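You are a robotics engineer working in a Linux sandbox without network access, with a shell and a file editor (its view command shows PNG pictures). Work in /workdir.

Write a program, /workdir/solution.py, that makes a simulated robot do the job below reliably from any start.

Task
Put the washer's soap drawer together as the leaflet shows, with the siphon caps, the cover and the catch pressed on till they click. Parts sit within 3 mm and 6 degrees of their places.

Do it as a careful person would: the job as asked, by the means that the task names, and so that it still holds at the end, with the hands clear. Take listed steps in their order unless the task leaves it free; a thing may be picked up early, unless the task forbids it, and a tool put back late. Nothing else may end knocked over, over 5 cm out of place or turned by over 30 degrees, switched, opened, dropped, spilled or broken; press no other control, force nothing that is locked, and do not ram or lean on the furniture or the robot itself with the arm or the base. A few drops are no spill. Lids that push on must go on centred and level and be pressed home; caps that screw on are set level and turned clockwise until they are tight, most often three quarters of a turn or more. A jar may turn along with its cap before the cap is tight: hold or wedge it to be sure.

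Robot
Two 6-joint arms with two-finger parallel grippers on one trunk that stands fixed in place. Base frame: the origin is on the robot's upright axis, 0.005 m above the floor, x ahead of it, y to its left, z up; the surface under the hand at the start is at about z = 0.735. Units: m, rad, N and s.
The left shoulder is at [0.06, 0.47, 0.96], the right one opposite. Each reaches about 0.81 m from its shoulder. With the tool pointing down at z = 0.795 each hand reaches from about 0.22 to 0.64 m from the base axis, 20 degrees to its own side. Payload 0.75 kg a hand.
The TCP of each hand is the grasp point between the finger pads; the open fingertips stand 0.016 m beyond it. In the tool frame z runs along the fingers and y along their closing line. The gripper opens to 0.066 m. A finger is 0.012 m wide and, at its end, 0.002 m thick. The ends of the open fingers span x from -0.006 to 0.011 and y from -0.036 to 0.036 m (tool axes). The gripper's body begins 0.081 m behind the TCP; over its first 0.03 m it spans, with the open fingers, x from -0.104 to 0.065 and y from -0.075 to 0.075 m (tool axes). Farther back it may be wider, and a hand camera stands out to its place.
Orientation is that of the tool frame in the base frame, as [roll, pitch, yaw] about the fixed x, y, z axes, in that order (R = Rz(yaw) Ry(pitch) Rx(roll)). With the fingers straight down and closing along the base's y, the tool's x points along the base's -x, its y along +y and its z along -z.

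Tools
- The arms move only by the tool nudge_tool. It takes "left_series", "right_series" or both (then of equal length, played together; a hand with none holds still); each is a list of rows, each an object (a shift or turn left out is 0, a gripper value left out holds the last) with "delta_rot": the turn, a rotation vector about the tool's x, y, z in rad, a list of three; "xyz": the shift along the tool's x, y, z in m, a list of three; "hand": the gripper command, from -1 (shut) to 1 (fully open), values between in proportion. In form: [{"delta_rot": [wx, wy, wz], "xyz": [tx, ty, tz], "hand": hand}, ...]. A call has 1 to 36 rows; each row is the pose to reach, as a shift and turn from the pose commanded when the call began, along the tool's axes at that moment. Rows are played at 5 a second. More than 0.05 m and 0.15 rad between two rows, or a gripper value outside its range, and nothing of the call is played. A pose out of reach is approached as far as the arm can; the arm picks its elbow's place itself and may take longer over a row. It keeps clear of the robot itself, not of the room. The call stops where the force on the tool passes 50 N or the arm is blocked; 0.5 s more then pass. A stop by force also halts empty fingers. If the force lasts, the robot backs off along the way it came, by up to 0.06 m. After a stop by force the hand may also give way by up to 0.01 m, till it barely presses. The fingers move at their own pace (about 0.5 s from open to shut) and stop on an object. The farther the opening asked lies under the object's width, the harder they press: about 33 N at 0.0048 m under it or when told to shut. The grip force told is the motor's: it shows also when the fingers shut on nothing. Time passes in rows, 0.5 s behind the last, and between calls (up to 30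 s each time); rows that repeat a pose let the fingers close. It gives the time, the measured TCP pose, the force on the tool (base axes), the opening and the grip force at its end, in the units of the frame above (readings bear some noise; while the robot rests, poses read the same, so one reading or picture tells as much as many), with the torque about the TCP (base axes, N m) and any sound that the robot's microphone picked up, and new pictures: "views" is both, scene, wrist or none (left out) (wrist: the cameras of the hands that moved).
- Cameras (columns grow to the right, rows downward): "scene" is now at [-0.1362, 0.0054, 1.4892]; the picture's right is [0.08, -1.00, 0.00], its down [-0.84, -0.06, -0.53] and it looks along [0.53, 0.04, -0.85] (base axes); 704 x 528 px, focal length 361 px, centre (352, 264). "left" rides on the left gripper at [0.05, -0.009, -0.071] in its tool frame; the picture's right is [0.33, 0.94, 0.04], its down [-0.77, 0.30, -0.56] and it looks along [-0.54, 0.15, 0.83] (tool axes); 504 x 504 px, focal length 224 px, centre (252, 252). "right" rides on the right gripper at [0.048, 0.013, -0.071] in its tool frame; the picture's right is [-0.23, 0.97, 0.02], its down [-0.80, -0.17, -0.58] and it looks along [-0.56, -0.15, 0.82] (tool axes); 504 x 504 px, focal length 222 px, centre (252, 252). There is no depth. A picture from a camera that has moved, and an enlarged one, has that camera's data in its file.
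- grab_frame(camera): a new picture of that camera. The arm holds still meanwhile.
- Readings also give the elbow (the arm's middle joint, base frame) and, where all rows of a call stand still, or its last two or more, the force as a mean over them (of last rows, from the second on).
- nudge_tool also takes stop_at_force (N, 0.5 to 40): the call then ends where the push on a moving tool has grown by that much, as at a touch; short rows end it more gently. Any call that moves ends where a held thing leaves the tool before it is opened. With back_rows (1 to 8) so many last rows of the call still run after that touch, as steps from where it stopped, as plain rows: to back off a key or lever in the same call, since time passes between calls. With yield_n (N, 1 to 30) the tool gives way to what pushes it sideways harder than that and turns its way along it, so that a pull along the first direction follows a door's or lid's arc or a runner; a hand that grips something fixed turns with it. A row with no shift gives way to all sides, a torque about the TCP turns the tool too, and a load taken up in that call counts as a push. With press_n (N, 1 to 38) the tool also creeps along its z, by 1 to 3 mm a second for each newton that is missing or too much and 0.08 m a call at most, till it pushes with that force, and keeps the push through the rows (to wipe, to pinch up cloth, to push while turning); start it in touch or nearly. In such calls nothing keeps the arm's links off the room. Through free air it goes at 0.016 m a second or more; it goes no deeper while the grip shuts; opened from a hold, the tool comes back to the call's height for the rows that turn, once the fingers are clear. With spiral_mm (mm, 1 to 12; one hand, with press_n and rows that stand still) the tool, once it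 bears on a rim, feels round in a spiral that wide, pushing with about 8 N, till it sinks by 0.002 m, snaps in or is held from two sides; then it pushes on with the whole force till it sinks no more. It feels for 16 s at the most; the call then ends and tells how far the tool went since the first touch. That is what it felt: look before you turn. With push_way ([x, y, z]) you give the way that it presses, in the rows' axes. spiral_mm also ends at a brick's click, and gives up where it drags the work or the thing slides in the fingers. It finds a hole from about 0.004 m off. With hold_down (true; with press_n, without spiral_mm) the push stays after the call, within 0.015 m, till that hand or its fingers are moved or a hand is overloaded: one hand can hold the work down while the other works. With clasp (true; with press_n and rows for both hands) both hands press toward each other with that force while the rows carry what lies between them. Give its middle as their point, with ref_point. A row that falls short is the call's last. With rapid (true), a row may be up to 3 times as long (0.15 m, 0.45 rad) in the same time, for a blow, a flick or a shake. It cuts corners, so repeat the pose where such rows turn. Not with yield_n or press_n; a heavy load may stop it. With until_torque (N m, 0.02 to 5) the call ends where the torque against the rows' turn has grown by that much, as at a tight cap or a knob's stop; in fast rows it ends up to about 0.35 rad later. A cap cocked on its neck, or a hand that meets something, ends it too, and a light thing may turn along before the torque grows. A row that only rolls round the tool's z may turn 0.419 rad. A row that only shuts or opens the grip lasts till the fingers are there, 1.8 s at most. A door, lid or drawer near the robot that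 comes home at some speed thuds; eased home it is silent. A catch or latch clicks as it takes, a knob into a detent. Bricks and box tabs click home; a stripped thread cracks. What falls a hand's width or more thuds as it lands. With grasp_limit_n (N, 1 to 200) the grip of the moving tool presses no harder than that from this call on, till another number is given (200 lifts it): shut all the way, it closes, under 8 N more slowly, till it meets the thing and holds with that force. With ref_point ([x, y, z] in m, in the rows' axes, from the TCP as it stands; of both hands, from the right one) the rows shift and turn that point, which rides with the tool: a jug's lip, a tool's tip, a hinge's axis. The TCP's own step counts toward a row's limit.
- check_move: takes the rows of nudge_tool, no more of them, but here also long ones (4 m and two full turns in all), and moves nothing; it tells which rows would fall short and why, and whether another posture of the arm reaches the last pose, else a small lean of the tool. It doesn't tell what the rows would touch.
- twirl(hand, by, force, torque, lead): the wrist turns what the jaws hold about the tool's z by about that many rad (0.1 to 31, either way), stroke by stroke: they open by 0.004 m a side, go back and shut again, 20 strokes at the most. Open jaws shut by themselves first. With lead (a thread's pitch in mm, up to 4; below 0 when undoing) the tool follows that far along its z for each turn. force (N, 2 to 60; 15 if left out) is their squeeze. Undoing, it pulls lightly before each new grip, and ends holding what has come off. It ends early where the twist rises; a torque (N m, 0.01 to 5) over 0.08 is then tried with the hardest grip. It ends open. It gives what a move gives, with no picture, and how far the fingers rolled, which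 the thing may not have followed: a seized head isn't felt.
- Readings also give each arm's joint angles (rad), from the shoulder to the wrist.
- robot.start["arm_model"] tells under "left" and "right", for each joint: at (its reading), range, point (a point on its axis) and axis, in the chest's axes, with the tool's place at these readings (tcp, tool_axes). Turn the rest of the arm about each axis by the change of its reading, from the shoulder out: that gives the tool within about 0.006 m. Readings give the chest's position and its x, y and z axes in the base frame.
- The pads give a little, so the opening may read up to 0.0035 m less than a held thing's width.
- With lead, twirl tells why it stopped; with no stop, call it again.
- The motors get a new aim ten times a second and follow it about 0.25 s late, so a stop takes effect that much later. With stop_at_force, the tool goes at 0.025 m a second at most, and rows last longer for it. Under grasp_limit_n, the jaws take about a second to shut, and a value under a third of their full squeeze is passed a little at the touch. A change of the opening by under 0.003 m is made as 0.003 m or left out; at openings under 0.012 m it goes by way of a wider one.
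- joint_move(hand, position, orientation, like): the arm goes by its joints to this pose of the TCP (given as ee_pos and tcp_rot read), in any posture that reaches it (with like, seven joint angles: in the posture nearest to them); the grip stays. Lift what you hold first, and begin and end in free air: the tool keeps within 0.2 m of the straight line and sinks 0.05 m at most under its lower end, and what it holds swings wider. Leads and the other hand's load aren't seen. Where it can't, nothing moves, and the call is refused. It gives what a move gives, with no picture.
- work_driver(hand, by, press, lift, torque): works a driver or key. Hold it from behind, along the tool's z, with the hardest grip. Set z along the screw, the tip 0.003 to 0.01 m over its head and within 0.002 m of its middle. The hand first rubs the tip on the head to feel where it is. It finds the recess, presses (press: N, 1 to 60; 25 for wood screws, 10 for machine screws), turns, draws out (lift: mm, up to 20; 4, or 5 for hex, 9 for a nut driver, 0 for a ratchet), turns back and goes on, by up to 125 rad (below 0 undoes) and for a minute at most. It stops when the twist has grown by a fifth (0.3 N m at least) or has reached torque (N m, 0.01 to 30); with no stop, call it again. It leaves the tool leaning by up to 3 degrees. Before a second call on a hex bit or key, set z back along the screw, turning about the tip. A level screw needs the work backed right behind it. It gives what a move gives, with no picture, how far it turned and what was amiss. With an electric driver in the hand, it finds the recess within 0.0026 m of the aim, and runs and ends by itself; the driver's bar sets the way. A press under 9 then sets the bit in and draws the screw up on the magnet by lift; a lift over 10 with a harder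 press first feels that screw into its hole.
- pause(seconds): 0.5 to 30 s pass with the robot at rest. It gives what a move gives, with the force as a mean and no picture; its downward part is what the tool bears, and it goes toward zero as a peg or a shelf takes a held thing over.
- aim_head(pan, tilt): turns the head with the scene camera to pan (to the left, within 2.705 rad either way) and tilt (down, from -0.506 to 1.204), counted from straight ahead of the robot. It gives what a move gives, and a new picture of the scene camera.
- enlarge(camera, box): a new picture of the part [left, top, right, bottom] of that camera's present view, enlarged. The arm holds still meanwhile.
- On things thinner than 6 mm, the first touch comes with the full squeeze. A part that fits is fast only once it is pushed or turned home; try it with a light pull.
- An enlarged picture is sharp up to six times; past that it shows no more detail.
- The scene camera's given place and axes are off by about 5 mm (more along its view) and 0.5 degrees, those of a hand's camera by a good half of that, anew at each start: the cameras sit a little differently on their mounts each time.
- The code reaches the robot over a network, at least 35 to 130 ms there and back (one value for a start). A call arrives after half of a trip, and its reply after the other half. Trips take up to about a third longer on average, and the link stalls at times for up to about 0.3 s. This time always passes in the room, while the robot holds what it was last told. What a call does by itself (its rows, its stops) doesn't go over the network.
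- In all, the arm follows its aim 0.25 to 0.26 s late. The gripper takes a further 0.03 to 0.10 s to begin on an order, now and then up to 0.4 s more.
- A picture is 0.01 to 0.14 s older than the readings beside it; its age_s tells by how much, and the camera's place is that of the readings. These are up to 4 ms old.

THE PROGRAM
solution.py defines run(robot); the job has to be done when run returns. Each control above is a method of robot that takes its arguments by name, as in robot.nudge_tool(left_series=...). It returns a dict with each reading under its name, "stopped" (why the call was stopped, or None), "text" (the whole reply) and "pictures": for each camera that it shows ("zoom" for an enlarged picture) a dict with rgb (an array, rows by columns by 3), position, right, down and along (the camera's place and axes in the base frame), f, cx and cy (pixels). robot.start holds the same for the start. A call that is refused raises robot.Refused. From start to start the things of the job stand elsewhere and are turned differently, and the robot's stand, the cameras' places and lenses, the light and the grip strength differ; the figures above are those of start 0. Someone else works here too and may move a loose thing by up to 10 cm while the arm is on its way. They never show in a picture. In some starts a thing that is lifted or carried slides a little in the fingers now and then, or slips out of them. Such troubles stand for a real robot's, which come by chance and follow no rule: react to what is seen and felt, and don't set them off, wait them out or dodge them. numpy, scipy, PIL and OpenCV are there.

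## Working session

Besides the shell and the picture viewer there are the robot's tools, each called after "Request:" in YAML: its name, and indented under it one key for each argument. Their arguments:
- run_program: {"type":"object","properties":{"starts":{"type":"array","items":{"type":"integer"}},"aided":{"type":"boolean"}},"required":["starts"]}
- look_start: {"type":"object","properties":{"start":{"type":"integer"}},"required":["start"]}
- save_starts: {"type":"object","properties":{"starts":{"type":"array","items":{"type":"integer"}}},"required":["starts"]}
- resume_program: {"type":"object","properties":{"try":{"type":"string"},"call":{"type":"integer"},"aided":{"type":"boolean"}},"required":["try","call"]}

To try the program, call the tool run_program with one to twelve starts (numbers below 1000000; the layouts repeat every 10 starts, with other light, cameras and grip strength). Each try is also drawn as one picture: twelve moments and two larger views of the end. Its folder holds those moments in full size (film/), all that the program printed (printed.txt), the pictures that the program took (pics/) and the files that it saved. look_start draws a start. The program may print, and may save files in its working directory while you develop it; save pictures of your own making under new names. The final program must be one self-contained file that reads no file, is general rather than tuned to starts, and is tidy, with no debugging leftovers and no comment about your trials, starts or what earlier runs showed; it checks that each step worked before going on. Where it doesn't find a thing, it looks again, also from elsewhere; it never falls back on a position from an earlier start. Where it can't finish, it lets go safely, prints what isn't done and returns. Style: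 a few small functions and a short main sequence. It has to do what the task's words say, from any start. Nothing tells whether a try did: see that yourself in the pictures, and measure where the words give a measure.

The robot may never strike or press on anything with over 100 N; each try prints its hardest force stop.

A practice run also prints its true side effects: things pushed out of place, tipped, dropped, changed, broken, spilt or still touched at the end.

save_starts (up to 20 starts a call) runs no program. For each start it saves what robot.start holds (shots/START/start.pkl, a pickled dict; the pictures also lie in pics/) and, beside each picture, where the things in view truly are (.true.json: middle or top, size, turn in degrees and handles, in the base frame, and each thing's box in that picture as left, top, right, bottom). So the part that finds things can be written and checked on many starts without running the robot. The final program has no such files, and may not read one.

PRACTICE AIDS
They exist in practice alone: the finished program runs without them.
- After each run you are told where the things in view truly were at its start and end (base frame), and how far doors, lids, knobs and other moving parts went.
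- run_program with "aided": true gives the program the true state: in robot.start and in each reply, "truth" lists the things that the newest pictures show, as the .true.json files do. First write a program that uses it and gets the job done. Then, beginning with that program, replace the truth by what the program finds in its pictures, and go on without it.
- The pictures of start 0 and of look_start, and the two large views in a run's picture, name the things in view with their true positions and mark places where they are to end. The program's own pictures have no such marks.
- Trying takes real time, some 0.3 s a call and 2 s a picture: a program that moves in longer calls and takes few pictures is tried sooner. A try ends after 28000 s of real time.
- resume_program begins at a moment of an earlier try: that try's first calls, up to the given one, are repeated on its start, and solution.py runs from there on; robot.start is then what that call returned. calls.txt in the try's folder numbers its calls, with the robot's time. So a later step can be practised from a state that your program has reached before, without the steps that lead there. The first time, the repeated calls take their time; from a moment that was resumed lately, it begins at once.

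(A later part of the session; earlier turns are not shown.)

```bash
cd /workdir && cat src/f_see.py src/j_main.py
```

```text
# ---------------------------------------------------------------- finding things

SEARCH_ROUNDS = ([(0.52, 0.05), (0.52, 0.36)], [(0.68, 0.15), (0.33, 0.2)],
                 [(0.55, 0.55), (0.3, 0.45), (0.75, 0.4), (0.35, 0.0)])
FIRST_DOUBT = (15, 4, 3, 15)
SURE = 0.62                                             # the credit from which a finding needs no second look


def evidence(cell, part, pic):
    """Per pixel: 1 where the part's colour shows, 0 where it does not, and in between where something else stands."""
    shown = pic.coloured(part.colour).astype(np.float32)
    alike = (part.colour, {'grey': 'white', 'white': 'wood'}.get(part.colour))
    placed = [(thing, base.T @ T) for base in cell.standing(part)
              for thing, T in [(base, np.eye(4)), *((fitted, fitted.seat) for fitted in base.fitted)]]
    for thing, T in placed:
        covered = cv2.dilate(pic.silhouette([(thing.shape, T)]), np.ones((5, 5))) > 0
        shown[covered] = 0.2 if thing is cell.leaflet or thing.colour in alike else np.maximum(shown[covered], 0.2)
    shown[cv2.dilate(pic.silhouette(pic.fingers), np.ones((9, 9))) > 0] = 0.2
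    return shown


def blobs(cell, part, pic, count):
    """Places on the table where a patch of the part's colour and size shows, the likeliest first."""
    shown = cv2.resize(evidence(cell, part, pic), pic.size // 2, interpolation=cv2.INTER_AREA)
    pixels = np.stack(np.meshgrid(*map(np.arange, pic.size // 2)), axis=-1) * 2 + 0.5
    places = pic.on_level(pixels, cell.table + apply(part.rests[0], part.shape.middle)[2])
    size = part.shape.reach * pic.f / 2 / (pic.eye[2] - cell.table)
    peaks = cv2.GaussianBlur(shown, (0, 0), size * 0.35) - cv2.GaussianBlur(shown, (0, 0), size)
    peaks[(abs(places[..., 0] - 0.53) > 0.34) | (abs(places[..., 1]) > 0.7)] = 0
    for _ in range(count):
        if peaks.max() > 0.06:
            place = places.reshape(-1, 3)[peaks.argmax()]
            peaks[norm(places - place, axis=2) < part.shape.reach] = 0
            yield place


def guesses(cell, part, pic, place, anyhow=False):
    """The poses near a place whose outlines best enclose the part's colour: resting level, or lying anyhow."""
    def rated(T, rise):
        middle = apply(T, part.shape.middle)
        aloft = pic.on_level(pic.project(place), ground + rise + middle[2] - part.shape.foot(T))
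        inside = pic.silhouette([(part.shape, shifted(aloft - middle) @ T)], shrink)
        halo = cv2.dilate(inside, np.ones((7, 7))) - inside
        pattern = np.float32(inside / max(inside.sum(), 1) - halo / max(halo.sum(), 1))
        _, score, _, at = cv2.minMaxLoc(cv2.matchTemplate(shown, pattern, cv2.TM_CCORR))
        found = pic.on_level(pic.project(aloft) + (np.array(at) - slide) * shrink, aloft[2])
        return score, shifted(found - middle) @ T, rise

    def improved(guess):
        for spread in np.geomspace(0.3, 0.05, 40):
            turn, rise = DICE.normal(0, spread, 3), abs(DICE.normal(guess[2], spread * room))
            guess = max(guess, rated(pose((0, 0, 0), turn) @ guess[1], rise), key=lambda guess: guess[0])
        return guess

    size = part.shape.reach * pic.f / norm(place - pic.eye)
    shrink, ground = max(1, int(size / 22)), cell.ground(part, place)
    slide = int(0.6 * size / shrink)
    shown = cv2.resize(evidence(cell, part, pic), pic.size // shrink, interpolation=cv2.INTER_AREA)
    shown = np.pad(shown, slide, constant_values=0.2)
    if anyhow:
        room = 0.07 if cell.shell.covers(place, 0.04) else 0.015
        turns = Rotation.random(600, DICE).as_rotvec()
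        ranked = [rated(pose((0, 0, 0), turn), DICE.uniform(0, room)) for turn in turns]
    else:
        ranked = [rated(T, 0) for rest in part.rests
                  for T in spins(24)[:24 // (len(part.twins) if abs(rest[2, 2]) > 0.99 else 1)] @ rest]
    ranked.sort(key=lambda guess: -guess[0])
    return [T for score, T, _ in (map(improved, ranked[:16]) if anyhow else ranked[:5]) if score > 0.2]


def credit(cell, part, fit, pic):
    """The fit's score, cut down where little of the part is in view or its inside has another colour."""
    T, screens = fit.T, cell.bodies(part) + part.fittings(fit.T)
    rows, columns = np.nonzero(pic.silhouette([(part.shape, T)])[::4, ::4])
    far = pic.eye + (np.c_[(np.c_[columns, rows] * 4 - pic.centre) / pic.f, np.ones(len(rows))]) @ pic.T[:3, :3].T
    depth = np.minimum(part.shape.crossing(apply(inv(T), pic.eye), apply(inv(T), far)), 1)
    seen = (depth < 1) & pic.shows(pic.eye + depth[:, None] * (far - pic.eye), screens)
    filled = pic.coloured(part.colour)[rows * 4, columns * 4][seen].sum() / (seen.sum() + 10)
    in_view = pic.shows(landmarks(part, T), screens).mean()
    return fit.score * min(1, filled / 0.55) * np.interp(in_view, (0, 0.45, 0.9), (0, 0.8, 1))


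def identify(cell, arm, part, place, doubt, thorough=False):
    """Looks closely at a place: how credible it is that the part is there, and its pose."""
    pic = arm.close_up(place[None], part.shape.reach * 1.25 + 0.015)
    found, screens = [(0, None)], cell.bodies(part)
    for anyhow in (False, True)[:1 + thorough]:
        starts = guesses(cell, part, pic, place, anyhow) if found[-1][0] < SURE else []
        starts += [about(apply(T, part.shape.middle), Z * np.pi) @ T for T in starts[:3]]
        rough, fine = ((8, 12, 12, 12), (8, 8, 5, 5)) if anyhow else (doubt, (4, 3, 2, 3))
        fits = [Fit(part, T, [pic], rough, part.shape.reach * 0.15, screens) for T in starts]
        fit = max(fits, key=lambda fit: credit(cell, part, fit, pic), default=None)
        if fit and fit.score > 0.15:
            fit = best_fit(part, [fit.T], [pic], fine, 0.004, screens, 8, 0.75)
            found.append((credit(cell, part, fit, pic) - 0.05 * anyhow, fit.T))
            note('identify', part, pic, fit, found[-1][0], 'anyhow' * anyhow)
    return max(found, key=lambda finding: finding[0])


def examine(cell, arm, part, place, doubt):
    """Follows up a weak sign of a part from nearer by."""
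    reach = part.shape.reach
    view(cell, arm, place + reach * spins(8)[:, :3, 0], 0.13 + reach, Z + DICE.normal(0, 0.25, 3) * [1, 1, 0])
    if cell.shell.covers(place, 0.04):
        relocate(cell, arm, cell.shell, (5, 4, 1.5, 3))
    place = min(blobs(cell, part, arm.picture(), 4), key=lambda blob: norm(blob - place), default=place)
    belief, T = identify(cell, arm, part, place, doubt, part in cell.loose and part.last_seen is not None)
    if belief > max(0.48, part.least_score):
        cell.settle(part, T)


def find_leaflet(cell):
    """Finds the leaflet by its bright rim against the table, so that its drawings are not taken for parts."""
    places = itertools.product(np.arange(0.58, 0.95, 0.008), np.arange(-0.4, 0.4, 0.015), [cell.table])
    poses = chains(shifted(list(places)), turned(Z, np.arange(-20, 21, 2) * DEG))
    rim = [[(3, y, 8), (-8, y, 0)] for y in range(-210, 211, 30)]
    rim += [[(0.365 * z, s * 210, z), (0.365 * z - 8, s * 235, z)] for z in (10, 30, 50, 70) for s in BOTH]
    scores = np.zeros(len(poses))
    for arm in cell.arms:
        park(cell, cell.other(arm))
        view(cell, arm, np.array([(0.75, y, cell.table) for y in np.linspace(-0.4, 0.4, 17)]), 0.5, Z - X, height=0.15)
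        pic = arm.picture()
        white = np.where(pic.silhouette(pic.fingers), np.nan, pic.coloured('white'))
        white = np.pad(white, 1, constant_values=np.nan)
        for pair in np.array(rim) * MM:
            pixels = pic.project(pair @ poses[:, :3, :3].swapaxes(1, 2) + poses[:, None, :3, 3])
            columns, rows = np.clip(pixels + 1.5, 0, pic.size + 1).astype(int).T
            scores += np.nan_to_num(np.subtract(*white[rows, columns]))
    cell.leaflet.T = poses[scores.argmax()] if scores.max() > 14 else None
    note('leaflet', cell.leaflet, pic, Fit(cell.leaflet, poses[scores.argmax()], [pic], (.001,) * 4, .001), scores.max())


def scan(cell, arm, parts, doubt, spot, width):
    """Looks for the missing parts around a spot; returns the weak signs of those that it did not find for sure."""
    missing, signs = [part for part in parts if part.T is None], []
    if not missing:
        return []
    park(cell, cell.other(arm))
    patch = np.array([*spot, cell.table]) + [(a, b, 0) for a in (-0.1, 0.1) for b in (-width, 0, width)]
    view(cell, arm, patch, 0.16 + 1.1 * width, DICE.normal([-0.4, 0.2 * arm.side, 1], 0.12), height=0.15)
    whole = arm.picture()
    for part in missing:
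        for place in blobs(cell, part, whole, 3):
            belief, T = identify(cell, arm, part, place, doubt)
            if belief >= SURE:
                cell.settle(part, T)
                break
            if belief > 0.2 and arm.side * T[1, 3] > -0.15:
                signs.append((belief, arm, part, apply(T, part.shape.middle)))
    return signs


def search(cell, parts, doubt=FIRST_DOUBT):
    """Looks for those parts whose places are not known: where they were last seen, then all over the table."""
    traces = [part.last_seen[:2] for part in parts if part.T is None and part.last_seen is not None]
    rounds = [[(arm, spot, 0.1)] for spot in traces
              for arm in sorted(cell.arms, key=lambda arm: -arm.side * spot[1]) if arm.side * spot[1] > -0.2]
    rounds += [[(arm, (x, y * arm.side), 0.18) for arm in cell.arms for x, y in spots] for spots in SEARCH_ROUNDS]
    for looks in rounds:
        signs = [sign for arm, spot, width in looks for sign in scan(cell, arm, parts, doubt, spot, width)]
        for _, arm, part, place in sorted(signs, key=lambda sign: -sign[0]):
            if part.T is None:
                examine(cell, arm, part, place, doubt)


def require(cell, parts, doubt=FIRST_DOUBT):
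    search(cell, parts, doubt)
    for part in parts:
        if part.T is None:
            raise Setback(f'the {part.name} is not to be seen')


# ---------------------------------------------------------------- calibration

def calibrate_camera(arm):
    """Corrects the camera's place on the hand by where the fingertips show."""
    shape = Shape(finger_hulls(arm.opening / MM, FINGER), 1)
    pic = arm.close_up(apply(arm.T, [[0, s * arm.opening / 2, 0] for s in BOTH]), 0.018)
    pic.riders = ()
    fit = best_fit(Part('fingers', 'black', shape, 1), [arm.T @ shifted(Z * z) for z in (0, 0.004, -0.004)], [pic],
                   (4, 4, 0.02, 0.02), 0.01)
    note('fingers', None, pic, fit, (inv(arm.T) @ fit.T)[:3, 3] / MM)
    if fit.score > 0.4:
        arm.mount = inv(fit.T) @ pic.T
    return fit.score > 0.4


def shell_sightings(cell, arm):
    """The joints' readings, and the shell's pose from the camera, in several postures."""
    sightings, shell, mounted = [], cell.shell, False
    park(cell, cell.other(arm))
    for distance, x, y in ((0.3, -0.3, 0.3), (0.22, 0, 0), (0.24, 0.2, 0.9), (0.36, -0.4, 1.1), (0.24, -0.9, -0.2),
                           (0.33, -1, 0.2), (0.2, -0.5, 0.5)):
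        view(cell, arm, landmarks(shell), distance, np.array([x, y * arm.side, 1]), [shell], 0.13)
        mounted = mounted or calibrate_camera(arm)
        pic = arm.close_up(landmarks(shell), 0.035)
        starts = guesses(cell, shell, pic, shell.middle)[:1]
        starts = [shifted(apply(T, shell.shape.middle) - shell.middle) @ shell.T for T in starts] + [shell.T]
        fit = best_fit(shell, starts, [pic], (25, 20, 4, 4), 0.02, tries=25, enough=0.75)
        fit = best_fit(shell, [fit.T], [pic], (3, 4, 1.5, 1.5), 0.004, tries=5)
        note('sighting', None, pic, fit)
        if fit.score > 0.68:
            shell.T = fit.T
            sightings.append((arm, arm.reading, inv(pic.T) @ fit.T))
    return sightings


def calibrate(cell):
    """Finds the joints' offsets, the parts' scale and the table's height from many views of the level shell."""
    def shell_pose(values):
        return pose(values[13:16], Z * values[16])

    def misfits(values):
        rows = [values[:12] / (np.tile([0.7, 2, 2, 2.5, 2.5, 3], 2) * DEG)]
        for arm, reading, seen in sightings:
            offsets = values[:12].reshape(2, 6)[cell.arms.index(arm)]
            camera = arm.forward(reading + offsets) @ arm.mount
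            error = inv(camera) @ shell_pose(values) @ inv(shifted(seen[:3, 3] * (values[12] - 1)) @ seen)
            rows += [error[:3, 3] / MM, turn_of(error) / (0.25 * DEG)]
        return np.concatenate(rows)

    cell.size_parts(1.0)
    require(cell, [cell.shell], (20, 20, 5, 15))
    groups = [shell_sightings(cell, arm) for arm in cell.arms]
    if min(map(len, groups)) < 4:
        raise Setback('the shell did not show well enough')
    sightings, T = sum(groups, []), cell.shell.T
    solved = least_squares(misfits, np.r_[np.zeros(12), 1, T[:3, 3], np.arctan2(T[1, 0], T[0, 0])], loss='soft_l1')
    note('calibrated', None, None, None, solved.x[:12] / DEG, solved.x[12:], np.abs(solved.fun[12:]).reshape(-1, 6).max(axis=1))
    if np.sort(abs(solved.fun))[-6] > 4:
        raise Setback('the views of the shell do not agree')
    for arm, offsets in zip(cell.arms, solved.x[:12].reshape(2, 6)):
        arm.offsets = offsets
    cell.size_parts(solved.x[12])
    cell.shell.T, cell.table = shell_pose(solved.x), solved.x[15]
    return True


# ---------------------------------------------------------------- the job

def survey(cell):
    """Finds the things on the table. This only counts if the shell has stayed put, or it could pass for one of them."""
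    shell, others = cell.shell, [thing for thing in cell.things if thing not in (cell.leaflet, cell.shell)]
    for thing in others:
        thing.T = None
    find_leaflet(cell)
    require(cell, [shell])
    search(cell, others)
    arm = nearest_first(cell)[0]
    park(cell, cell.other(arm))
    view(cell, arm, landmarks(shell), 0.26, skip=[shell])
    return relocate(cell, arm, shell, (5, 4, 1.5, 3)) < 0.012


def advance(cell, part):
    """Takes the next step toward having the part in its place; tells whether it is there."""
    require(cell, [cell.shell] if part in cell.shell.fitted else [cell.shell, part])
    if move := station_move(cell):
        slide(cell, move)
    elif part in cell.shell.fitted:
        finish(cell, part)
    else:
        move = seating_move(cell, part)
        take(cell, move)
        if move.final:
            insert(cell, move.arm)
        else:
            put_down(cell, move.arm, move.place)
    return part.done


def withdraw(cell):
    """Lets go of everything and takes both hands clear."""
    recover(cell)
    for arm in cell.arms:
        park(cell, arm)
    return True


def persist(cell, tries, step, *arguments):
    """Repeats a step till it tells that it is through, recovering from setbacks in between."""
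    shaken = False
    for _ in range(tries):
        try:
            if shaken:
                recover(cell)
            shaken = False
            if step(cell, *arguments):
                return True
        except Setback as setback:
            print(f'Setback: {setback}.')
            shaken = True
    return False


def run(robot):
    cell = Cell(robot)
    if persist(cell, 3, calibrate) and persist(cell, 4, survey):
        for part in cell.loose:
            if not persist(cell, 18, advance, part):
                break
    persist(cell, 3, withdraw)
    left = [part.name for part in cell.loose if not part.done]
    print(f"Not done: {', '.join(left)}." if left else 'The soap drawer is assembled.')
```

```bash
cd /workdir && cat src/g_plan.py src/h_handle.py
```

```text
# ---------------------------------------------------------------- planning grasps

REGRASP_COST = 4
# a part is taken in a grasp (in its frame) that squeezing may turn into a square one, and goes to a place
Move = collections.namedtuple('Move', 'part arm kind grasp square opening place final')


def posture_costs(cell, tools, opening, rise=0.05):
    """Per tool pose and arm: the cost of holding the hand there and of raising it, the things around aside."""
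    room = hand_shape(round(opening / MM)).foot(tools) - cell.table
    common = np.where(room > 1.2 * MM, np.exp(-abs(room) / 0.004), np.inf) + 3 * (1 + tools[..., 2, 2])
    above = shifted(Z * rise) @ tools
    return np.stack([common + np.maximum(arm.strain(tools), arm.strain(above)) for arm in cell.arms], axis=-1)


def crowding(bodies, others, least, ample):
    """A cost that is 0 with ample room around the bodies, and inf with less than the least."""
    gap = clearance(bodies, [*others, (STAND, np.eye(4))], ample)
    return 4 * ((ample - gap) / (ample - least)) ** 2 if gap >= least else np.inf


def hand_crowding(tool, opening, others):
    hand, bite = hand_shape(round(opening / MM)), bite_shape(round(opening / MM))
    return crowding([(hand, tool), (hand, tool @ shifted(-Z * 0.03)), (bite, tool)], others, 1.5 * MM, 0.01)


def room_at(cell, part, spot):
    """How far a spot on the table is from all but the part, up to what is ample for it."""
    probe, others = np.array([[*spot, cell.table + 0.006]]), [*cell.bodies(part), (STAND, np.eye(4))]
    return min(shape.gap(apply(inv(T), probe), part.shape.reach + 0.07) for shape, T in others)


def roomy_spots(cell, part):
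    """The freest spot in each of several regions of the table."""
    steps = sorted(itertools.product(np.arange(-2, 3) * 0.03, repeat=2), key=norm)
    return [max(np.add(steps, (x, s * y)), key=lambda spot: room_at(cell, part, spot))
            for x, y in ((0.33, 0.06), (0.34, 0.2), (0.38, 0.36), (0.48, 0.15), (0.53, 0.34)) for s in BOTH]


def shared_spots(cell, part):
    """All free spots that both hands reach."""
    grid = itertools.product(np.arange(0.26, 0.53, 0.04), np.arange(-0.18, 0.19, 0.04))
    return [spot for spot in grid if room_at(cell, part, spot) > 0.03]


def resting_places(cell, part, spots, tilts=UPRIGHT):
    """Poses in which the part could be laid down at the spots."""
    lays = chains(tilts, part.lays)
    lays = shifted(np.outer(-part.shape.foot(lays), Z)) @ lays
    return chains(shifted([[*spot, cell.table] for spot in spots]), spins(12), lays)


def seat_poses(cell, part):
    """The poses in which the part is let go over its seat."""
    return cell.shell.T @ shifted(Z * (part.entry - part.travel)) @ part.seat @ part.twins


def laying_place(cell, arm):
    """A pose in which the hand can lay down its load as it holds it now; tilted, if it cannot be level."""
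    part, spots = arm.load, roomy_spots(cell, arm.load)
    for tilt in np.array([0, 10, 25, 45, 65]) * DEG:
        tilts = spins(8) @ turned(X, tilt) @ inv(spins(8)) if tilt else UPRIGHT
        places = chains(resting_places(cell, part, spots, tilts), part.twins[::1 + (tilt > 0) * len(part.twins) // 8])
        tools = places @ inv(arm.hold)
        costs = posture_costs(cell, shifted(Z * 3 * MM) @ tools, arm.opening)[:, cell.arms.index(arm)]
        costs += 0.5 * abs(arm.joints(tools) - arm.q).sum(axis=1)
        if cell.shell.T is None:                        # keep clear of wherever it may have got to
            costs[norm(places[:, :3, 3] - cell.shell.last_seen, axis=1) < 0.25 + part.shape.reach] = np.inf
        best = cheapest(costs, lambda index: crowding(arm.bodies(tools[index]), cell.bodies(), 0.008, 0.04))
        if best is not None:
            return places[best]
    raise Setback(f'there is no room to lay down the {part.name}')


def seating_twin(cell, arm):
    """Which way round the hand can best seat its load as it holds it now."""
    tools = seat_poses(cell, arm.load) @ inv(arm.hold)
    costs = posture_costs(cell, tools, arm.opening, arm.load.travel + 0.025)[:, cell.arms.index(arm)]
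    hand = hand_shape(round(arm.opening / MM) + 11)
    best = cheapest(costs, lambda index: crowding([(hand, tools[index])], cell.bodies(), -MM, 0.01))
    if best is None:
        raise Setback(f'the {arm.load.name} cannot be seated as it sits in the hand')
    return best


def cheapest_way(costs, first, last):
    """The cost and the (place, grasp, arm) steps of the best way from a start, over stops, to a goal."""
    onward, held = [np.r_[np.full(last, np.inf), np.zeros(len(costs) - last)]], []
    for _ in range(4):
        held.append((costs + onward[-1][:, None, None]).min(axis=0))
        onward.append(onward[0].copy())
        onward[-1][first:last] = REGRASP_COST + (costs[first:last] + held[-1]).min(axis=(1, 2))
    totals = (costs[:first] + held[-1]).min(axis=(1, 2))
    way, p = [], totals.argmin()
    while held and p < last:
        g, a = np.unravel_index((costs[p] + held.pop()).argmin(), costs.shape[1:])
        to = (costs[:, g, a] + onward[len(held)]).argmin()
        way, p = way + [(p, g, a), (to, g, a)], to
    return totals.min(), way


def plan(cell, part, more_spots=()):
    """The first move of the part's cheapest way to its seat, by way of the table if need be; None if there is none."""
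    starts, stops = part.T @ part.twins, resting_places(cell, part, [*roomy_spots(cell, part), *more_spots])
    places, first, last = np.concatenate([starts, stops, seat_poses(cell, part)]), len(starts), len(starts) + len(stops)
    openings, checked = part.widths + 0.009, set()
    rises = np.where(np.arange(len(places)) < last, 0.05, part.travel + 0.04)[:, None]
    costs = np.stack([posture_costs(cell, places @ grasp, opening, rises) + cost
                      for grasp, opening, cost in zip(part.grasps, openings, part.grasp_costs)], axis=1)
    costs[last:] += part.seat_costs[:, None]
    while True:
        total, way = cheapest_way(costs, first, last)
        if not np.isfinite(total):
            return None
        fresh = {step[:2] for step in way} - checked
        if not fresh:
            (p, g, a), (to, _, _) = way[:2]
            grasp = part.twins[p] @ part.grasps[g]
            note('plan', part, None, None, cell.arms[a].name, total, len(checked), [(int(g), int(a), round(float(costs[p, g, a]), 1), int(np.arccos(-(places[p] @ part.grasps[g])[2, 2].clip(-1, 1)) / DEG), places[p, :2, 3].round(2).tolist()) for p, g, a in way])
            return Move(part, cell.arms[a], g, grasp, grasp, openings[g], places[to] @ inv(part.twins[p]), to >= last)
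        for p, g in fresh:
            costs[p, g] += hand_crowding(places[p] @ part.grasps[g], openings[g], cell.bodies(part))
            if first <= p < last and p not in checked:
                costs[p] += crowding([(part.shape, places[p])], cell.bodies(part), 0.012, 0.025)
            checked |= {p, (p, g)}


def encloses(part, grasp, width, opening):
    """Whether the open hand is clear of the part and both pads would close on its full width."""
    def meets(side, back):
        pad, flank = apply(grasp, [(0, side * opening / 2, -back), (0, side * 0.42 * width, -back)])
        return part.shape.crossing(pad, flank[None])[0] < 1

    return (all(meets(side, 2.5 * MM) or meets(side, 5 * MM) for side in BOTH)
            and clearance([(hand_shape(round(opening / MM)), grasp)], [(part.shape, np.eye(4))], MM) >= MM)


def thin_spots(part, count=400):
    """Grasps at random spots of the part, wherever it has two parallel faces close enough together."""
    grasps = []
    for solid, across in zip(DICE.choice(part.shape.solids, count), itertools.cycle((X, Y, Z))):
        point = DICE.dirichlet(np.full(len(solid.corners), 4 / len(solid.corners))) @ solid.corners
        patch = point + 1.5 * MM * np.cross(across, np.vstack([np.eye(3), -np.eye(3)]))
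        a, b = (0.1 * (1 - np.minimum(part.shape.crossing(point + 0.1 * s * across, patch), 2)) for s in BOTH)
        if np.ptp(a + b) < 0.7 * MM and 0 < a[0] + b[0] < 0.05:
            cost = 5 + 50 * norm(point - part.shape.middle)
            grasps += pinches(point + across * (a[0] - b[0]) / 2, across, a[0] + b[0], ALL_ROUND, 0.003, cost)
    return grasps


def askew_grasps(part, grasps):
    """The grasps varied at random: the square grasps, the tool poses askew of them, and how far each was shifted."""
    count = len(grasps)
    skew, lean, twist = DICE.uniform(-1, 1, (3, count)) * [[45], [8], [46]] * DEG * DICE.integers(2, size=(3, count))
    slides = DICE.uniform(-0.009, 0.009, (count, 3)) * [1, 0, 1] * DICE.uniform(0.3, 1, (count, 1))
    squares = DICE.choice(part.twins, count) @ grasps @ turned(Y, lean) @ shifted(slides)
    tools = part.T @ squares @ turned(X, skew)
    tools[:, :3, :3] = (turned(Z, twist) @ tools)[:, :3, :3]
    return squares, tools, norm(slides, axis=1)


def fetching_move(cell, part, grasps, widths, grasp_costs, count=100000):
    """Takes a part that is hard to get at askew of one of the grasps, to lay it down within easier reach."""
    def drawbacks(index):
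        i = index // 2
        cost = hand_crowding(tools[i], openings[i], others)
        holds = cost < np.inf and encloses(part, inv(part.T) @ tools[i], widths[kinds[i]], openings[i])
        return cost if holds else np.inf

    kinds, others = DICE.integers(len(grasps), size=count), cell.bodies(part)
    squares, tools, slides = askew_grasps(part, grasps[kinds])
    askew = np.arccos(np.minimum(dots(tools[:, :, 1], (part.T @ squares)[:, :, 1]), 1))
    tight = DICE.integers(2, size=count)
    openings = np.minimum(widths[kinds] / np.cos(askew) + (0.009 + 0.014 * askew) * (1 - 0.35 * tight), WIDEST)
    lays = chains(part.lays, part.twins[::1 + len(part.twins) // 5])
    stuck = (hand_shape(0).foot(lays[:, None] @ squares) < 0).all(axis=0)  # it could not be laid down level
    costs = 14 * askew + 400 * slides + 5 * stuck + 3 * tight + grasp_costs[kinds]
    costs = costs[:, None] + posture_costs(cell, tools, 0)
    lower_tips = tools[:, 2, 3] - abs(tools[:, 2, 1]) * openings / 2 - abs(tools[:, 2, 0]) * 0.005
    costs[lower_tips < cell.table + 1.5 * MM] = np.inf
    best = cheapest(costs.ravel(), drawbacks, 5000)
    if best is None:
        return None
    i, a = divmod(best, 2)
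    kind, grasp = kinds[i] % len(part.grasps), inv(part.T) @ tools[i]
    note('fetch', part, None, None, cell.arms[a].name, kinds[i], askew[i] / DEG, slides[i] / MM, squares[i][:3, 3] / MM, widths[kinds[i]] / MM)
    return Move(part, cell.arms[a], kind, grasp, squares[i], openings[i], None, False)


def seating_move(cell, part):
    """The next move toward the part's seat: in a proper grasp if possible, else in any that gets hold of it."""
    cell.settle(part, part.T)
    move = (plan(cell, part) or plan(cell, part, shared_spots(cell, part))
            or fetching_move(cell, part, part.grasps, part.widths, part.grasp_costs)
            or fetching_move(cell, part, *list(map(np.array, zip(*thin_spots(part))))[:3]))
    if move is None:
        raise part.lost('lies where no hand gets at it')
    return move


def station_costs(cell, stations):
    """For poses of the shell: how awkward it is to seat the parts that are still loose, and to press on them."""
    total = np.zeros(len(stations))
    for part in cell.loose:
        if part in cell.standing():
            grasps = chains([part.seat], part.twins[::1 + len(part.twins) // 8], part.grasps[part.seat_costs == 0])
            tools = shifted(Z * (part.entry + 0.02)) @ stations[:, None] @ grasps
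            handover = 2 + 10 * max(0, part.times_laid - 3)
            costs = [arm.strain(tools) + 3 * (1 + tools[..., 2, 2]) + handover * (arm.side * part.middle[1] < 0)
                     for arm in cell.arms]
            total += np.min(costs, axis=(0, 2))
        if part.clicks and not part.done:
            tools = stations[:, None] @ chains([part.seat @ shifted(part.top + Z * 0.04)], spins(4), UPENDED)
            total += 30 * np.isinf([arm.strain(tools) for arm in cell.arms]).all(axis=(0, 2))
    return total


def sliding_way(start, end):
    """Level poses on a straight way along the table, with most of the turn toward its end."""
    shift, turn = (start - end)[:3, 3] * [1, 1, 0], turn_of(inv(end) @ start)[2]
    t = np.linspace(0, 1, 4 + int(max(norm(shift) / 0.006, abs(turn) / 0.035)))
    return shifted(np.outer((1 - t) ** 2, shift)) @ end @ turned(Z, turn * (1 - t ** 2))


def station_move(cell):
    """The move that slides the shell to within easy reach; None if it stands well enough."""
    def drawbacks(i):
        drawer = [(shell.shape, stations[i]), (front.shape, stations[i] @ front.seat)]
        cost = crowding(drawer, others if i or not shell.fitted else cell.bodies(shell, *cell.loose), 0.002, 0.035)
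        if i == 0 or np.isinf(cost):
            return cost
        way, move = sliding_way(shell.T, stations[i]), move_to(i)
        return (cost + crowding([(shell.shape, T) for T in way[3::3]], others, 0.004, 0.025)
                + 0.2 * move.arm.strain(way @ move.grasp).max() + hand_crowding(way[-1] @ move.grasp, opening, others))

    def move_to(i):
        g, a = np.unravel_index(hands[i].argmin(), hands[i].shape)
        return Move(shell, cell.arms[a], g, shell.grasps[g], shell.grasps[g], opening, stations[i], True)

    shell, front, others, opening = cell.shell, cell.loose[-1], cell.bodies(cell.shell), 0.012
    if any(part in cell.loose and shell.covers(part.middle) for part in cell.standing()):
        return None
    turns = np.arange(-5, 6) * 30 * DEG
    places = [(x, y, cell.table) for x in np.arange(0.3, 0.47, 0.025) for y in np.arange(-0.15, 0.16, 0.025)]
    stations = np.vstack([[shell.T], chains(shifted(places), turned(Z, turns + turn_of(shell.T)[2]))])
    hands = np.stack([posture_costs(cell, stations @ grasp, opening) + cost
                      for grasp, cost in zip(shell.grasps, shell.grasp_costs)], axis=1)
    hands += hands[0] + [[hand_crowding(T, opening, others + shell.fittings(shell.T))] for T in shell.T @ shell.grasps]
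    costs = station_costs(cell, stations) + 4 * norm(stations[:, :3, 3] - shell.T[:3, 3], axis=1)
    costs[1:] += (12 if shell.fitted else 2) + 0.6 * np.tile(abs(turns), len(places)) + 0.3 * hands[1:].min(axis=(1, 2))
    best = cheapest(costs, drawbacks, 600)
    note('station', None, None, None, costs[0], *([stations[best, :2, 3], turn_of(stations[best])[2] / DEG, move_to(best).arm.name, hands[best].argmin() // 2] if best else []))
    return move_to(best) if best else None


# ---------------------------------------------------------------- taking and putting down

def measure(cell, part, poses, pics, doubt, sure=0.8):
    """The part's fit near one of the poses; it is sought farther off where it does not fit well there."""
    def rival(starts, spread, tries):
        far = best_fit(part, starts, pics, np.add(doubt, spread), 0.01, screens, tries, 0.64)
        far = best_fit(part, [far.T], pics, (2, 2, 3, 3), 0.003, screens, 6, 0.75)
        return far if far.score > max(fit.score + 0.08, 0.45) and far.support > fit.support else fit

    screens = cell.bodies(part) + [body for arm in cell.arms for body in arm.bodies(arm.T)[1:] if arm.load is not part]
    shape, tilt = part.shape, min(10, 0.5 / part.shape.reach)
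    fit = best_fit(part, poses, pics, doubt, max(doubt[:2]) * 1.5 * MM, screens, 8, sure)
    if fit.score < 0.55:
        fit = rival(poses, (6, 0, 0, 6) if part is cell.shell else (6, 6, tilt, tilt), 12)
    if fit.score < sure and (shape.slender or part is cell.shell):  # long edges also match when it has slid along them
        steps = np.linspace(-0.8, 0.8, 19) * shape.reach
        fit = rival(fit.T @ shifted(np.outer(steps, shape.lengthwise)), (6, 0, 0, 0), 1)
    note('measure', part, None, fit, 'moved', (apply(fit.T, part.shape.middle) - apply(poses[0], part.shape.middle)) / MM, turn_of(fit.T @ inv(poses[0])) / DEG)
    return fit


def relocate(cell, arm, part, doubt, pics=None, sure=0.8):
    """Measures a resting part anew from where the camera is; tells how far it is from where it was."""
    pics, before = pics or [arm.close_up(landmarks(part), 3 * doubt[0] * MM)], part.middle
    fits = [measure(cell, part, [part.T @ T], pics, doubt, sure) for T in part.likenesses]
    fit = max(fits, key=lambda fit: fit.score + 0.04 * (fit is fits[0]))
    if fit.score < part.least_score:
        raise part.lost('is not where it was')
    part.T = fit.T
    return norm(part.middle - before)


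def regard_load(cell, arm, pic=None, other_holds=()):
    """Measures how the part sits in the hand."""
    part, T = arm.load, arm.T @ arm.hold
    pic = pic or arm.close_up(landmarks(part, T), 0.012)
    fit = measure(cell, part, [T, *(arm.T @ hold for hold in other_holds)], [pic], (2, 2, 3, 3))
    if fit.score < 0.22 or arm.opening < EMPTY:
        raise Setback(f'the {part.name} does not sit in the hand as it should')
    part.T, arm.hold = fit.T, inv(arm.T) @ fit.T


def grip(cell, move):
    """Closes the hand on a part, measuring it anew on the way in."""
    def tool(back):
        return part.levelled(part.T)[0] @ move.grasp @ shifted(-Z * back)

    def check(doubt):
        relocate(cell, arm, part, doubt)
        if norm((tool(0) - planned)[:3, 3]) > 0.02 or norm(turn_of(tool(0) @ inv(planned)) * [2, 2, 1]) > 10 * DEG:
            raise Setback(f'the {part.name} does not lie as planned')

    part, arm = move.part, move.arm
    planned = tool(0)
    park(cell, cell.other(arm))
    arm.set_opening(move.opening + 0.014)
    travel(cell, arm, tool(0.06))
    check((6, 4, 3, 6))
    part.grasp_costs[move.kind] += 1.5                  # so that a grasp that fails is not tried for ever
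    arm.go(tool(0.028))
    check((2, 2, 2, 2))
    arm.set_opening(move.opening)
    arm.go(tool(0.018))
    for back in (0.012, 0.006, 0):
        arm.shift((tool(back) - arm.T)[:3, 3])
        if norm((tool(back) - arm.T)[:3, 3]) > 0.0055:
            raise part.lost('does not let the fingers get around it')
    note('at grasp', part, None, None, (inv(tool(0)) @ arm.T)[:3, 3] / MM)
    arm.set_opening(0)
    note('closed', part, None, None, arm.opening / MM, move.opening / MM)
    if not max(EMPTY, move.opening - (0.014 if move.final else 0.028)) < arm.opening < move.opening - 0.003:
        raise part.lost('is not between the fingers')


def take(cell, move):
    """Grips a part, lifts it and checks that it is in the hand."""
    grip(cell, move)
    arm = move.arm
    arm.load, arm.hold = move.part, inv(move.grasp)
    arm.shift(Z * 0.025)
    regard_load(cell, arm, other_holds=inv(line(move.grasp, move.square, 0.03)))


def release(arm):
    """Takes the load off the arm, opens a little and backs out along the fingers."""
    arm.unload()
    arm.load = None
    arm.set_opening(arm.opening + 0.011)
    arm.shift(-0.035 * arm.T[:3, 2])


def slide(cell, move):
    """Drags the shell along the table with its weight eased, since a stretched arm cannot lift it."""
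    grip(cell, move)
    shell, arm = move.part, move.arm
    hold = inv(arm.T) @ shell.T
    way = [*shifted(Z * 0.01) @ sliding_way(shell.T, move.place), shifted(-Z * 0.002) @ move.place]
    arm.follow(way @ inv(hold), free=False)
    shell.T = arm.T @ hold
    note('slid', None, None, None, (shell.T - move.place)[:3, 3] / MM, arm.force)
    release(arm)
    if norm((shell.T - move.place)[:2, 3]) > 0.02:
        raise shell.lost('has not slid along')
    relocate(cell, arm, shell, (6, 4, 3, 4))


def put_down(cell, arm, place=None):
    """Lays the load on the table: at the place given, if the hand gets it there as it holds it now."""
    def within_reach():
        tool = shifted(Z * 4 * MM) @ place @ inv(arm.hold)
        return posture_costs(cell, tool, arm.opening)[cell.arms.index(arm)] < np.inf

    if place is None or not within_reach():
        place = laying_place(cell, arm)
    travel(cell, arm, shifted(Z * 0.025) @ place @ inv(arm.hold), 0.025)
    with contextlib.suppress(Setback):
        regard_load(cell, arm)
    with contextlib.suppress(Setback):                  # a stop on the way down means that it has landed
        arm.go(shifted(Z * 0.012) @ place @ inv(arm.hold), step=0.005)
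        for level in (0.005, -0.003):
            if arm.force[2] < 15:
                arm.shift(place[:3, 3] + Z * level - (arm.T @ arm.hold)[:3, 3], free=level > 0)
    note('down', None, None, None, (arm.T @ arm.hold - place)[:3, 3] / MM)
    cell.settle(arm.load, arm.T @ arm.hold)
    arm.load.times_laid += 1
    release(arm)


def write_off(cell, arm):
    """Forgets a load that has slipped out of the hand. If it was right over its seat, it is looked for there first."""
    part, shell, arm.load = arm.load, cell.shell, None
    if shell.T is not None and part not in shell.fitted and norm((part.T - shell.T @ part.seat)[:2, 3]) < 0.008:
        shell.fitted.append(part)
    part.forget()


def recover(cell):
    """After a setback: lays down what a hand still holds, and backs out of the work."""
    for arm in cell.arms:
        if arm.load:
            arm.shift(Z * 0.02)
            arm.load.T = arm.T @ arm.hold
        if arm.load and arm.opening < EMPTY:
            write_off(cell, arm)
        elif arm.load:
            put_down(cell, arm)
        elif arm.grip == -1 and arm.opening >= EMPTY:
            release(arm)
        elif arm.T[2, 3] < cell.table + 0.1:
            arm.shift(-0.03 * arm.T[:3, 2])
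```

```bash
cd /workdir && cat src/i_seat.py
```

```text
# ---------------------------------------------------------------- seating the parts

def sight(cell, eye, part):
    """Measures the shell and a part at its seat with one arm's camera, so that the arm's errors cancel."""
    shell, other = cell.shell, cell.other(eye)
    holder = other if other.load else eye
    pics = [eye.close_up(landmarks(part, holder.T @ holder.hold if holder.load else shell.T @ part.seat), 0.02),
            eye.close_up(landmarks(shell), 0.01)]
    for pic in pics:
        pic.riders.append((hand_shape(round(other.opening / MM)), inv(pic.T) @ other.T))
    if relocate(cell, eye, shell, (5, 4, 1.5, 3), pics, 0.7) > 0.025:
        raise Setback('the shell has moved')
    if holder.load:
        regard_load(cell, holder, pics[0])
    else:
        fit = measure(cell, part, [shell.T @ part.seat], pics[:1], (1, 5, 2, 2))
        part.T = fit.T if fit.score > 0.3 else None
    note('sight', part, None, None, eye.name, *(state(cell, holder, part) if part.T is not None else []))


def watch(cell, eye, part):
    """Takes a camera to where it sees the shell and a part's seat from the side."""
    shell = cell.shell
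    side = np.array([0.7, 0.3, 0] if abs(part.seat[1, 3]) > 0.08 else [0.3, 0.65, 0]) + DICE.normal(0, 0.15, 3)
    side *= np.sign(apply(inv(shell.T), eye.shoulder))
    points = np.vstack([landmarks(shell), landmarks(part, shifted(Z * part.entry) @ shell.T @ part.seat)])
    view(cell, eye, points, 0.24, Z + shell.T[:3, :3] @ side, [shell, part])


def misplacement(cell, part, T):
    """How far a pose of the part is from its seat: the shift in the shell's axes, and the angle."""
    T = inv(cell.shell.T @ part.seat) @ T
    tilt = np.arccos(min(T[2, 2], 1))
    return T[:3, 3], tilt if len(part.twins) > 2 else norm(turn_of(T @ part.twins), axis=1).min()


def cocked(cell, part):
    """Whether a part at its seat is tilted so much that one side of it has caught on the rim."""
    return misplacement(cell, part, part.T)[1] * part.shape.reach > 0.006


def steer(cell, arm, offset, free=True, wiggle=0.0):
    """Shifts the load toward an offset from its seat, wiggling it by an angle; returns the offset that it gets to."""
    place = apply(cell.shell.T @ arm.load.seat, offset)
    goal = shifted(place - (arm.target @ arm.hold)[:3, 3]) @ arm.target
    turns = np.array([0, 1, 1, -1, -1, 0.5, 0.5, -0.4, -0.4, 0] if wiggle else [0]) * wiggle
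    arm.go(*(about(place, Z * turn) @ goal for turn in turns), step=0.008, free=free)
    note('steer', None, None, None, offset / MM, *state(cell, arm, arm.load)[:2])
    return misplacement(cell, arm.load, arm.T @ arm.hold)[0]


def perched(cell, eye, part):
    """The offset and angle of a load that sticks. On the rim its height is known, which tells its distance."""
    sight(cell, eye, part)
    offset, angle = misplacement(cell, part, part.T)
    ray = apply(inv(cell.shell.T @ part.seat), (eye.T @ eye.mount)[:3, 3]) - offset
    return offset - ray / ray[2] * np.clip(offset[2] - part.entry, 0, 0.005), angle


def feel_in(cell, arm, eye):
    """Lowers the load with a light push, rubbing it about wherever it sticks; tells whether it has gone in."""
    part, aside, wiggle, rubs = arm.load, np.zeros(3), 0, 0
    soft = (inv(cell.shell.T) @ arm.frames(arm.q)[0])[:3, 1]  # the way in which the arm yields most
    *beside, height = steer(cell, arm, Z * (part.entry + 0.003))
    if norm(beside) > 0.005:
        return False
    top = arm.T[2, 3]
    while not arm.snapped and height > part.entry - part.travel:
        depth = 0.005 if height > part.entry - 0.008 else min(0.01, height + 0.004)
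        before, height = height, steer(cell, arm, aside + Z * (height - depth), False, wiggle)[2]
        if height < before - 1.5 * MM:
            aside, wiggle, rubs = aside * 0.7, 0, max(0, rubs - 1)
            continue
        offset, angle = perched(cell, eye, part)
        push = np.sign(DICE.normal(0, 0.5 * MM, 3) - offset) * [1, 1, 0]
        aside += MM * (0.7 * push + 1.5 * soft * (soft @ push) - Z * (arm.force[2] < 1.5))
        wiggle = DICE.choice(BOTH) * min(2 * DEG, 0.003 / part.shape.reach)
        height, rubs = misplacement(cell, part, part.T)[0][2], rubs + 1
        if rubs > 12 or angle > 4 * DEG:
            break
    sight(cell, eye, part)
    seen_in = misplacement(cell, part, part.T)[0][2] < part.entry - part.travel + 1.5 * MM
    return arm.snapped or seen_in and not cocked(cell, part) and top - arm.T[2, 3] > part.travel - MM


def insert(cell, arm):
    """Brings the load over its seat, lets it in and lets go."""
    def hovering(gap):
        return shifted(Z * (part.travel + gap)) @ seat_poses(cell, part)[twin] @ inv(arm.hold)

    part, twin, arm.snapped = arm.load, seating_twin(cell, arm), False
    travel(cell, arm, hovering(0.03), 0.03)
    regard_load(cell, arm)
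    eye = arm
    for attempt in range(4):
        if attempt >= 2 or part.shape.reach > 0.08:    # a large part hides too much from its own hand's camera
            eye = cell.other(arm)
            watch(cell, eye, part)
        sight(cell, eye, part)
        for gap in (0.018, 0.009):
            arm.go(hovering(gap))
            sight(cell, eye, part)
        if feel_in(cell, arm, eye):
            cell.shell.fitted.append(part)
            release(arm)
            part.snapped, part.presses = arm.snapped, 0
            return
        steer(cell, arm, Z * (part.entry + 0.03))
    raise Setback(f'the {part.name} does not go in')


def hover_over(cell, part):
    """Brings the hand that is best placed upright over a part on the shell, with the shell in its view."""
    def drawbacks(index):
        a, i = divmod(index, len(tools))
        lenses[a].T = above[i] @ cell.arms[a].mount
        return hand_crowding(tools[i], 0, cell.bodies(part)) + 2 * (1 - lenses[a].shows(landmarks(cell.shell)).mean())

    top, lenses = apply(cell.shell.T @ part.seat, part.top), [arm.lens() for arm in cell.arms]
    tools = chains([shifted(top)], spins(12), turned(Y, np.array([180, 170, 160]) * DEG), spins(24))
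    above = shifted(Z * 0.04) @ tools
    costs = np.concatenate([np.maximum(arm.strain(tools), arm.strain(above)) + 60 * (1 + tools[:, 2, 2])
                            + 0.2 * abs(arm.joints(tools) - arm.q).sum(axis=1) for arm in cell.arms])
    best = cheapest(costs + DICE.uniform(0, 0.3, len(costs)), drawbacks)
    if best is None:
        raise Setback(f'no hand gets on top of the {part.name}')
    arm = cell.arms[best // len(tools)]
    park(cell, cell.other(arm))
    arm.set_opening(0.04)
    travel(cell, arm, above[best % len(tools)], 0.05)
    return arm


def press(cell, arm, part):
    """Pushes on the part's top with shut fingers, harder and harder, till it snaps."""
    top = apply(part.T, part.top)
    arm.set_opening(0)
    arm.snapped = False
    for gap in (0.015, 0.006, 0):
        arm.shift(top + Z * gap - arm.T[:3, 3], free=gap > 0)
    touching = arm.aim
    way = -Z + 0.8 * (cell.shell.middle - top) * [1, 1, 0]  # a little inward, so that the shell cannot tip
    for force in range(6, 49 if part.clicks else 15, 4):
        arm.play([touching + arm.lean(way * force)] * 2)
        note('press', None, None, None, force, (arm.T[:3, 3] - top) / MM, arm.force)
        if arm.snapped or norm(arm.force) > (25 if part.snapped else 39):
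            break
    arm.play(np.linspace(arm.aim, touching, 4))
    part.snapped, part.presses = part.snapped or arm.snapped, part.presses + 1
    arm.shift(Z * 0.035)
    arm.set_opening(0.04)


def in_place(cell, eye, part):
    """Whether a part on the shell is all the way in; None if it does not show on its seat at all."""
    sight(cell, eye, part)
    shift, angle = misplacement(cell, part, part.T) if part.T is not None else (np.ones(3), 1)
    if norm(shift[:2]) > 0.005 or angle > 12 * DEG:
        return None
    return bool(max(norm(shift[:2]), shift[2]) < 0.0025 and angle < 5 * DEG)


def inspect(cell, part):
    """Checks a part on the shell from the side; one that neither camera finds there counts as loose again."""
    for eye in nearest_first(cell):
        park(cell, cell.other(eye))
        watch(cell, eye, part)
        if (verdict := in_place(cell, eye, part)) is not None:
            return verdict
    cell.shell.fitted.remove(part)
    part.last_seen, part.snapped = cell.shell.middle, False
    raise Setback(f'the {part.name} is not on its seat')


def finish(cell, part):
    """Presses a part home where it needs that, and checks that it sits in its place."""
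    if part.clicks or not inspect(cell, part):
        arm = hover_over(cell, part)
        verdict = in_place(cell, arm, part)
        if verdict is False and not part.snapped and (cocked(cell, part) or part.presses >= 2):
            cell.shell.fitted.remove(part)
            raise Setback(f'the {part.name} is jammed and has to be put in anew')
        if verdict is not None:
            press(cell, arm, part)
        if not (part.clicks and in_place(cell, arm, part) or inspect(cell, part)):
            raise Setback(f'the {part.name} has not gone home')
        if part.clicks and not part.snapped and part.presses < 3:
            raise Setback(f'the {part.name} has not clicked')
    part.done = True
```

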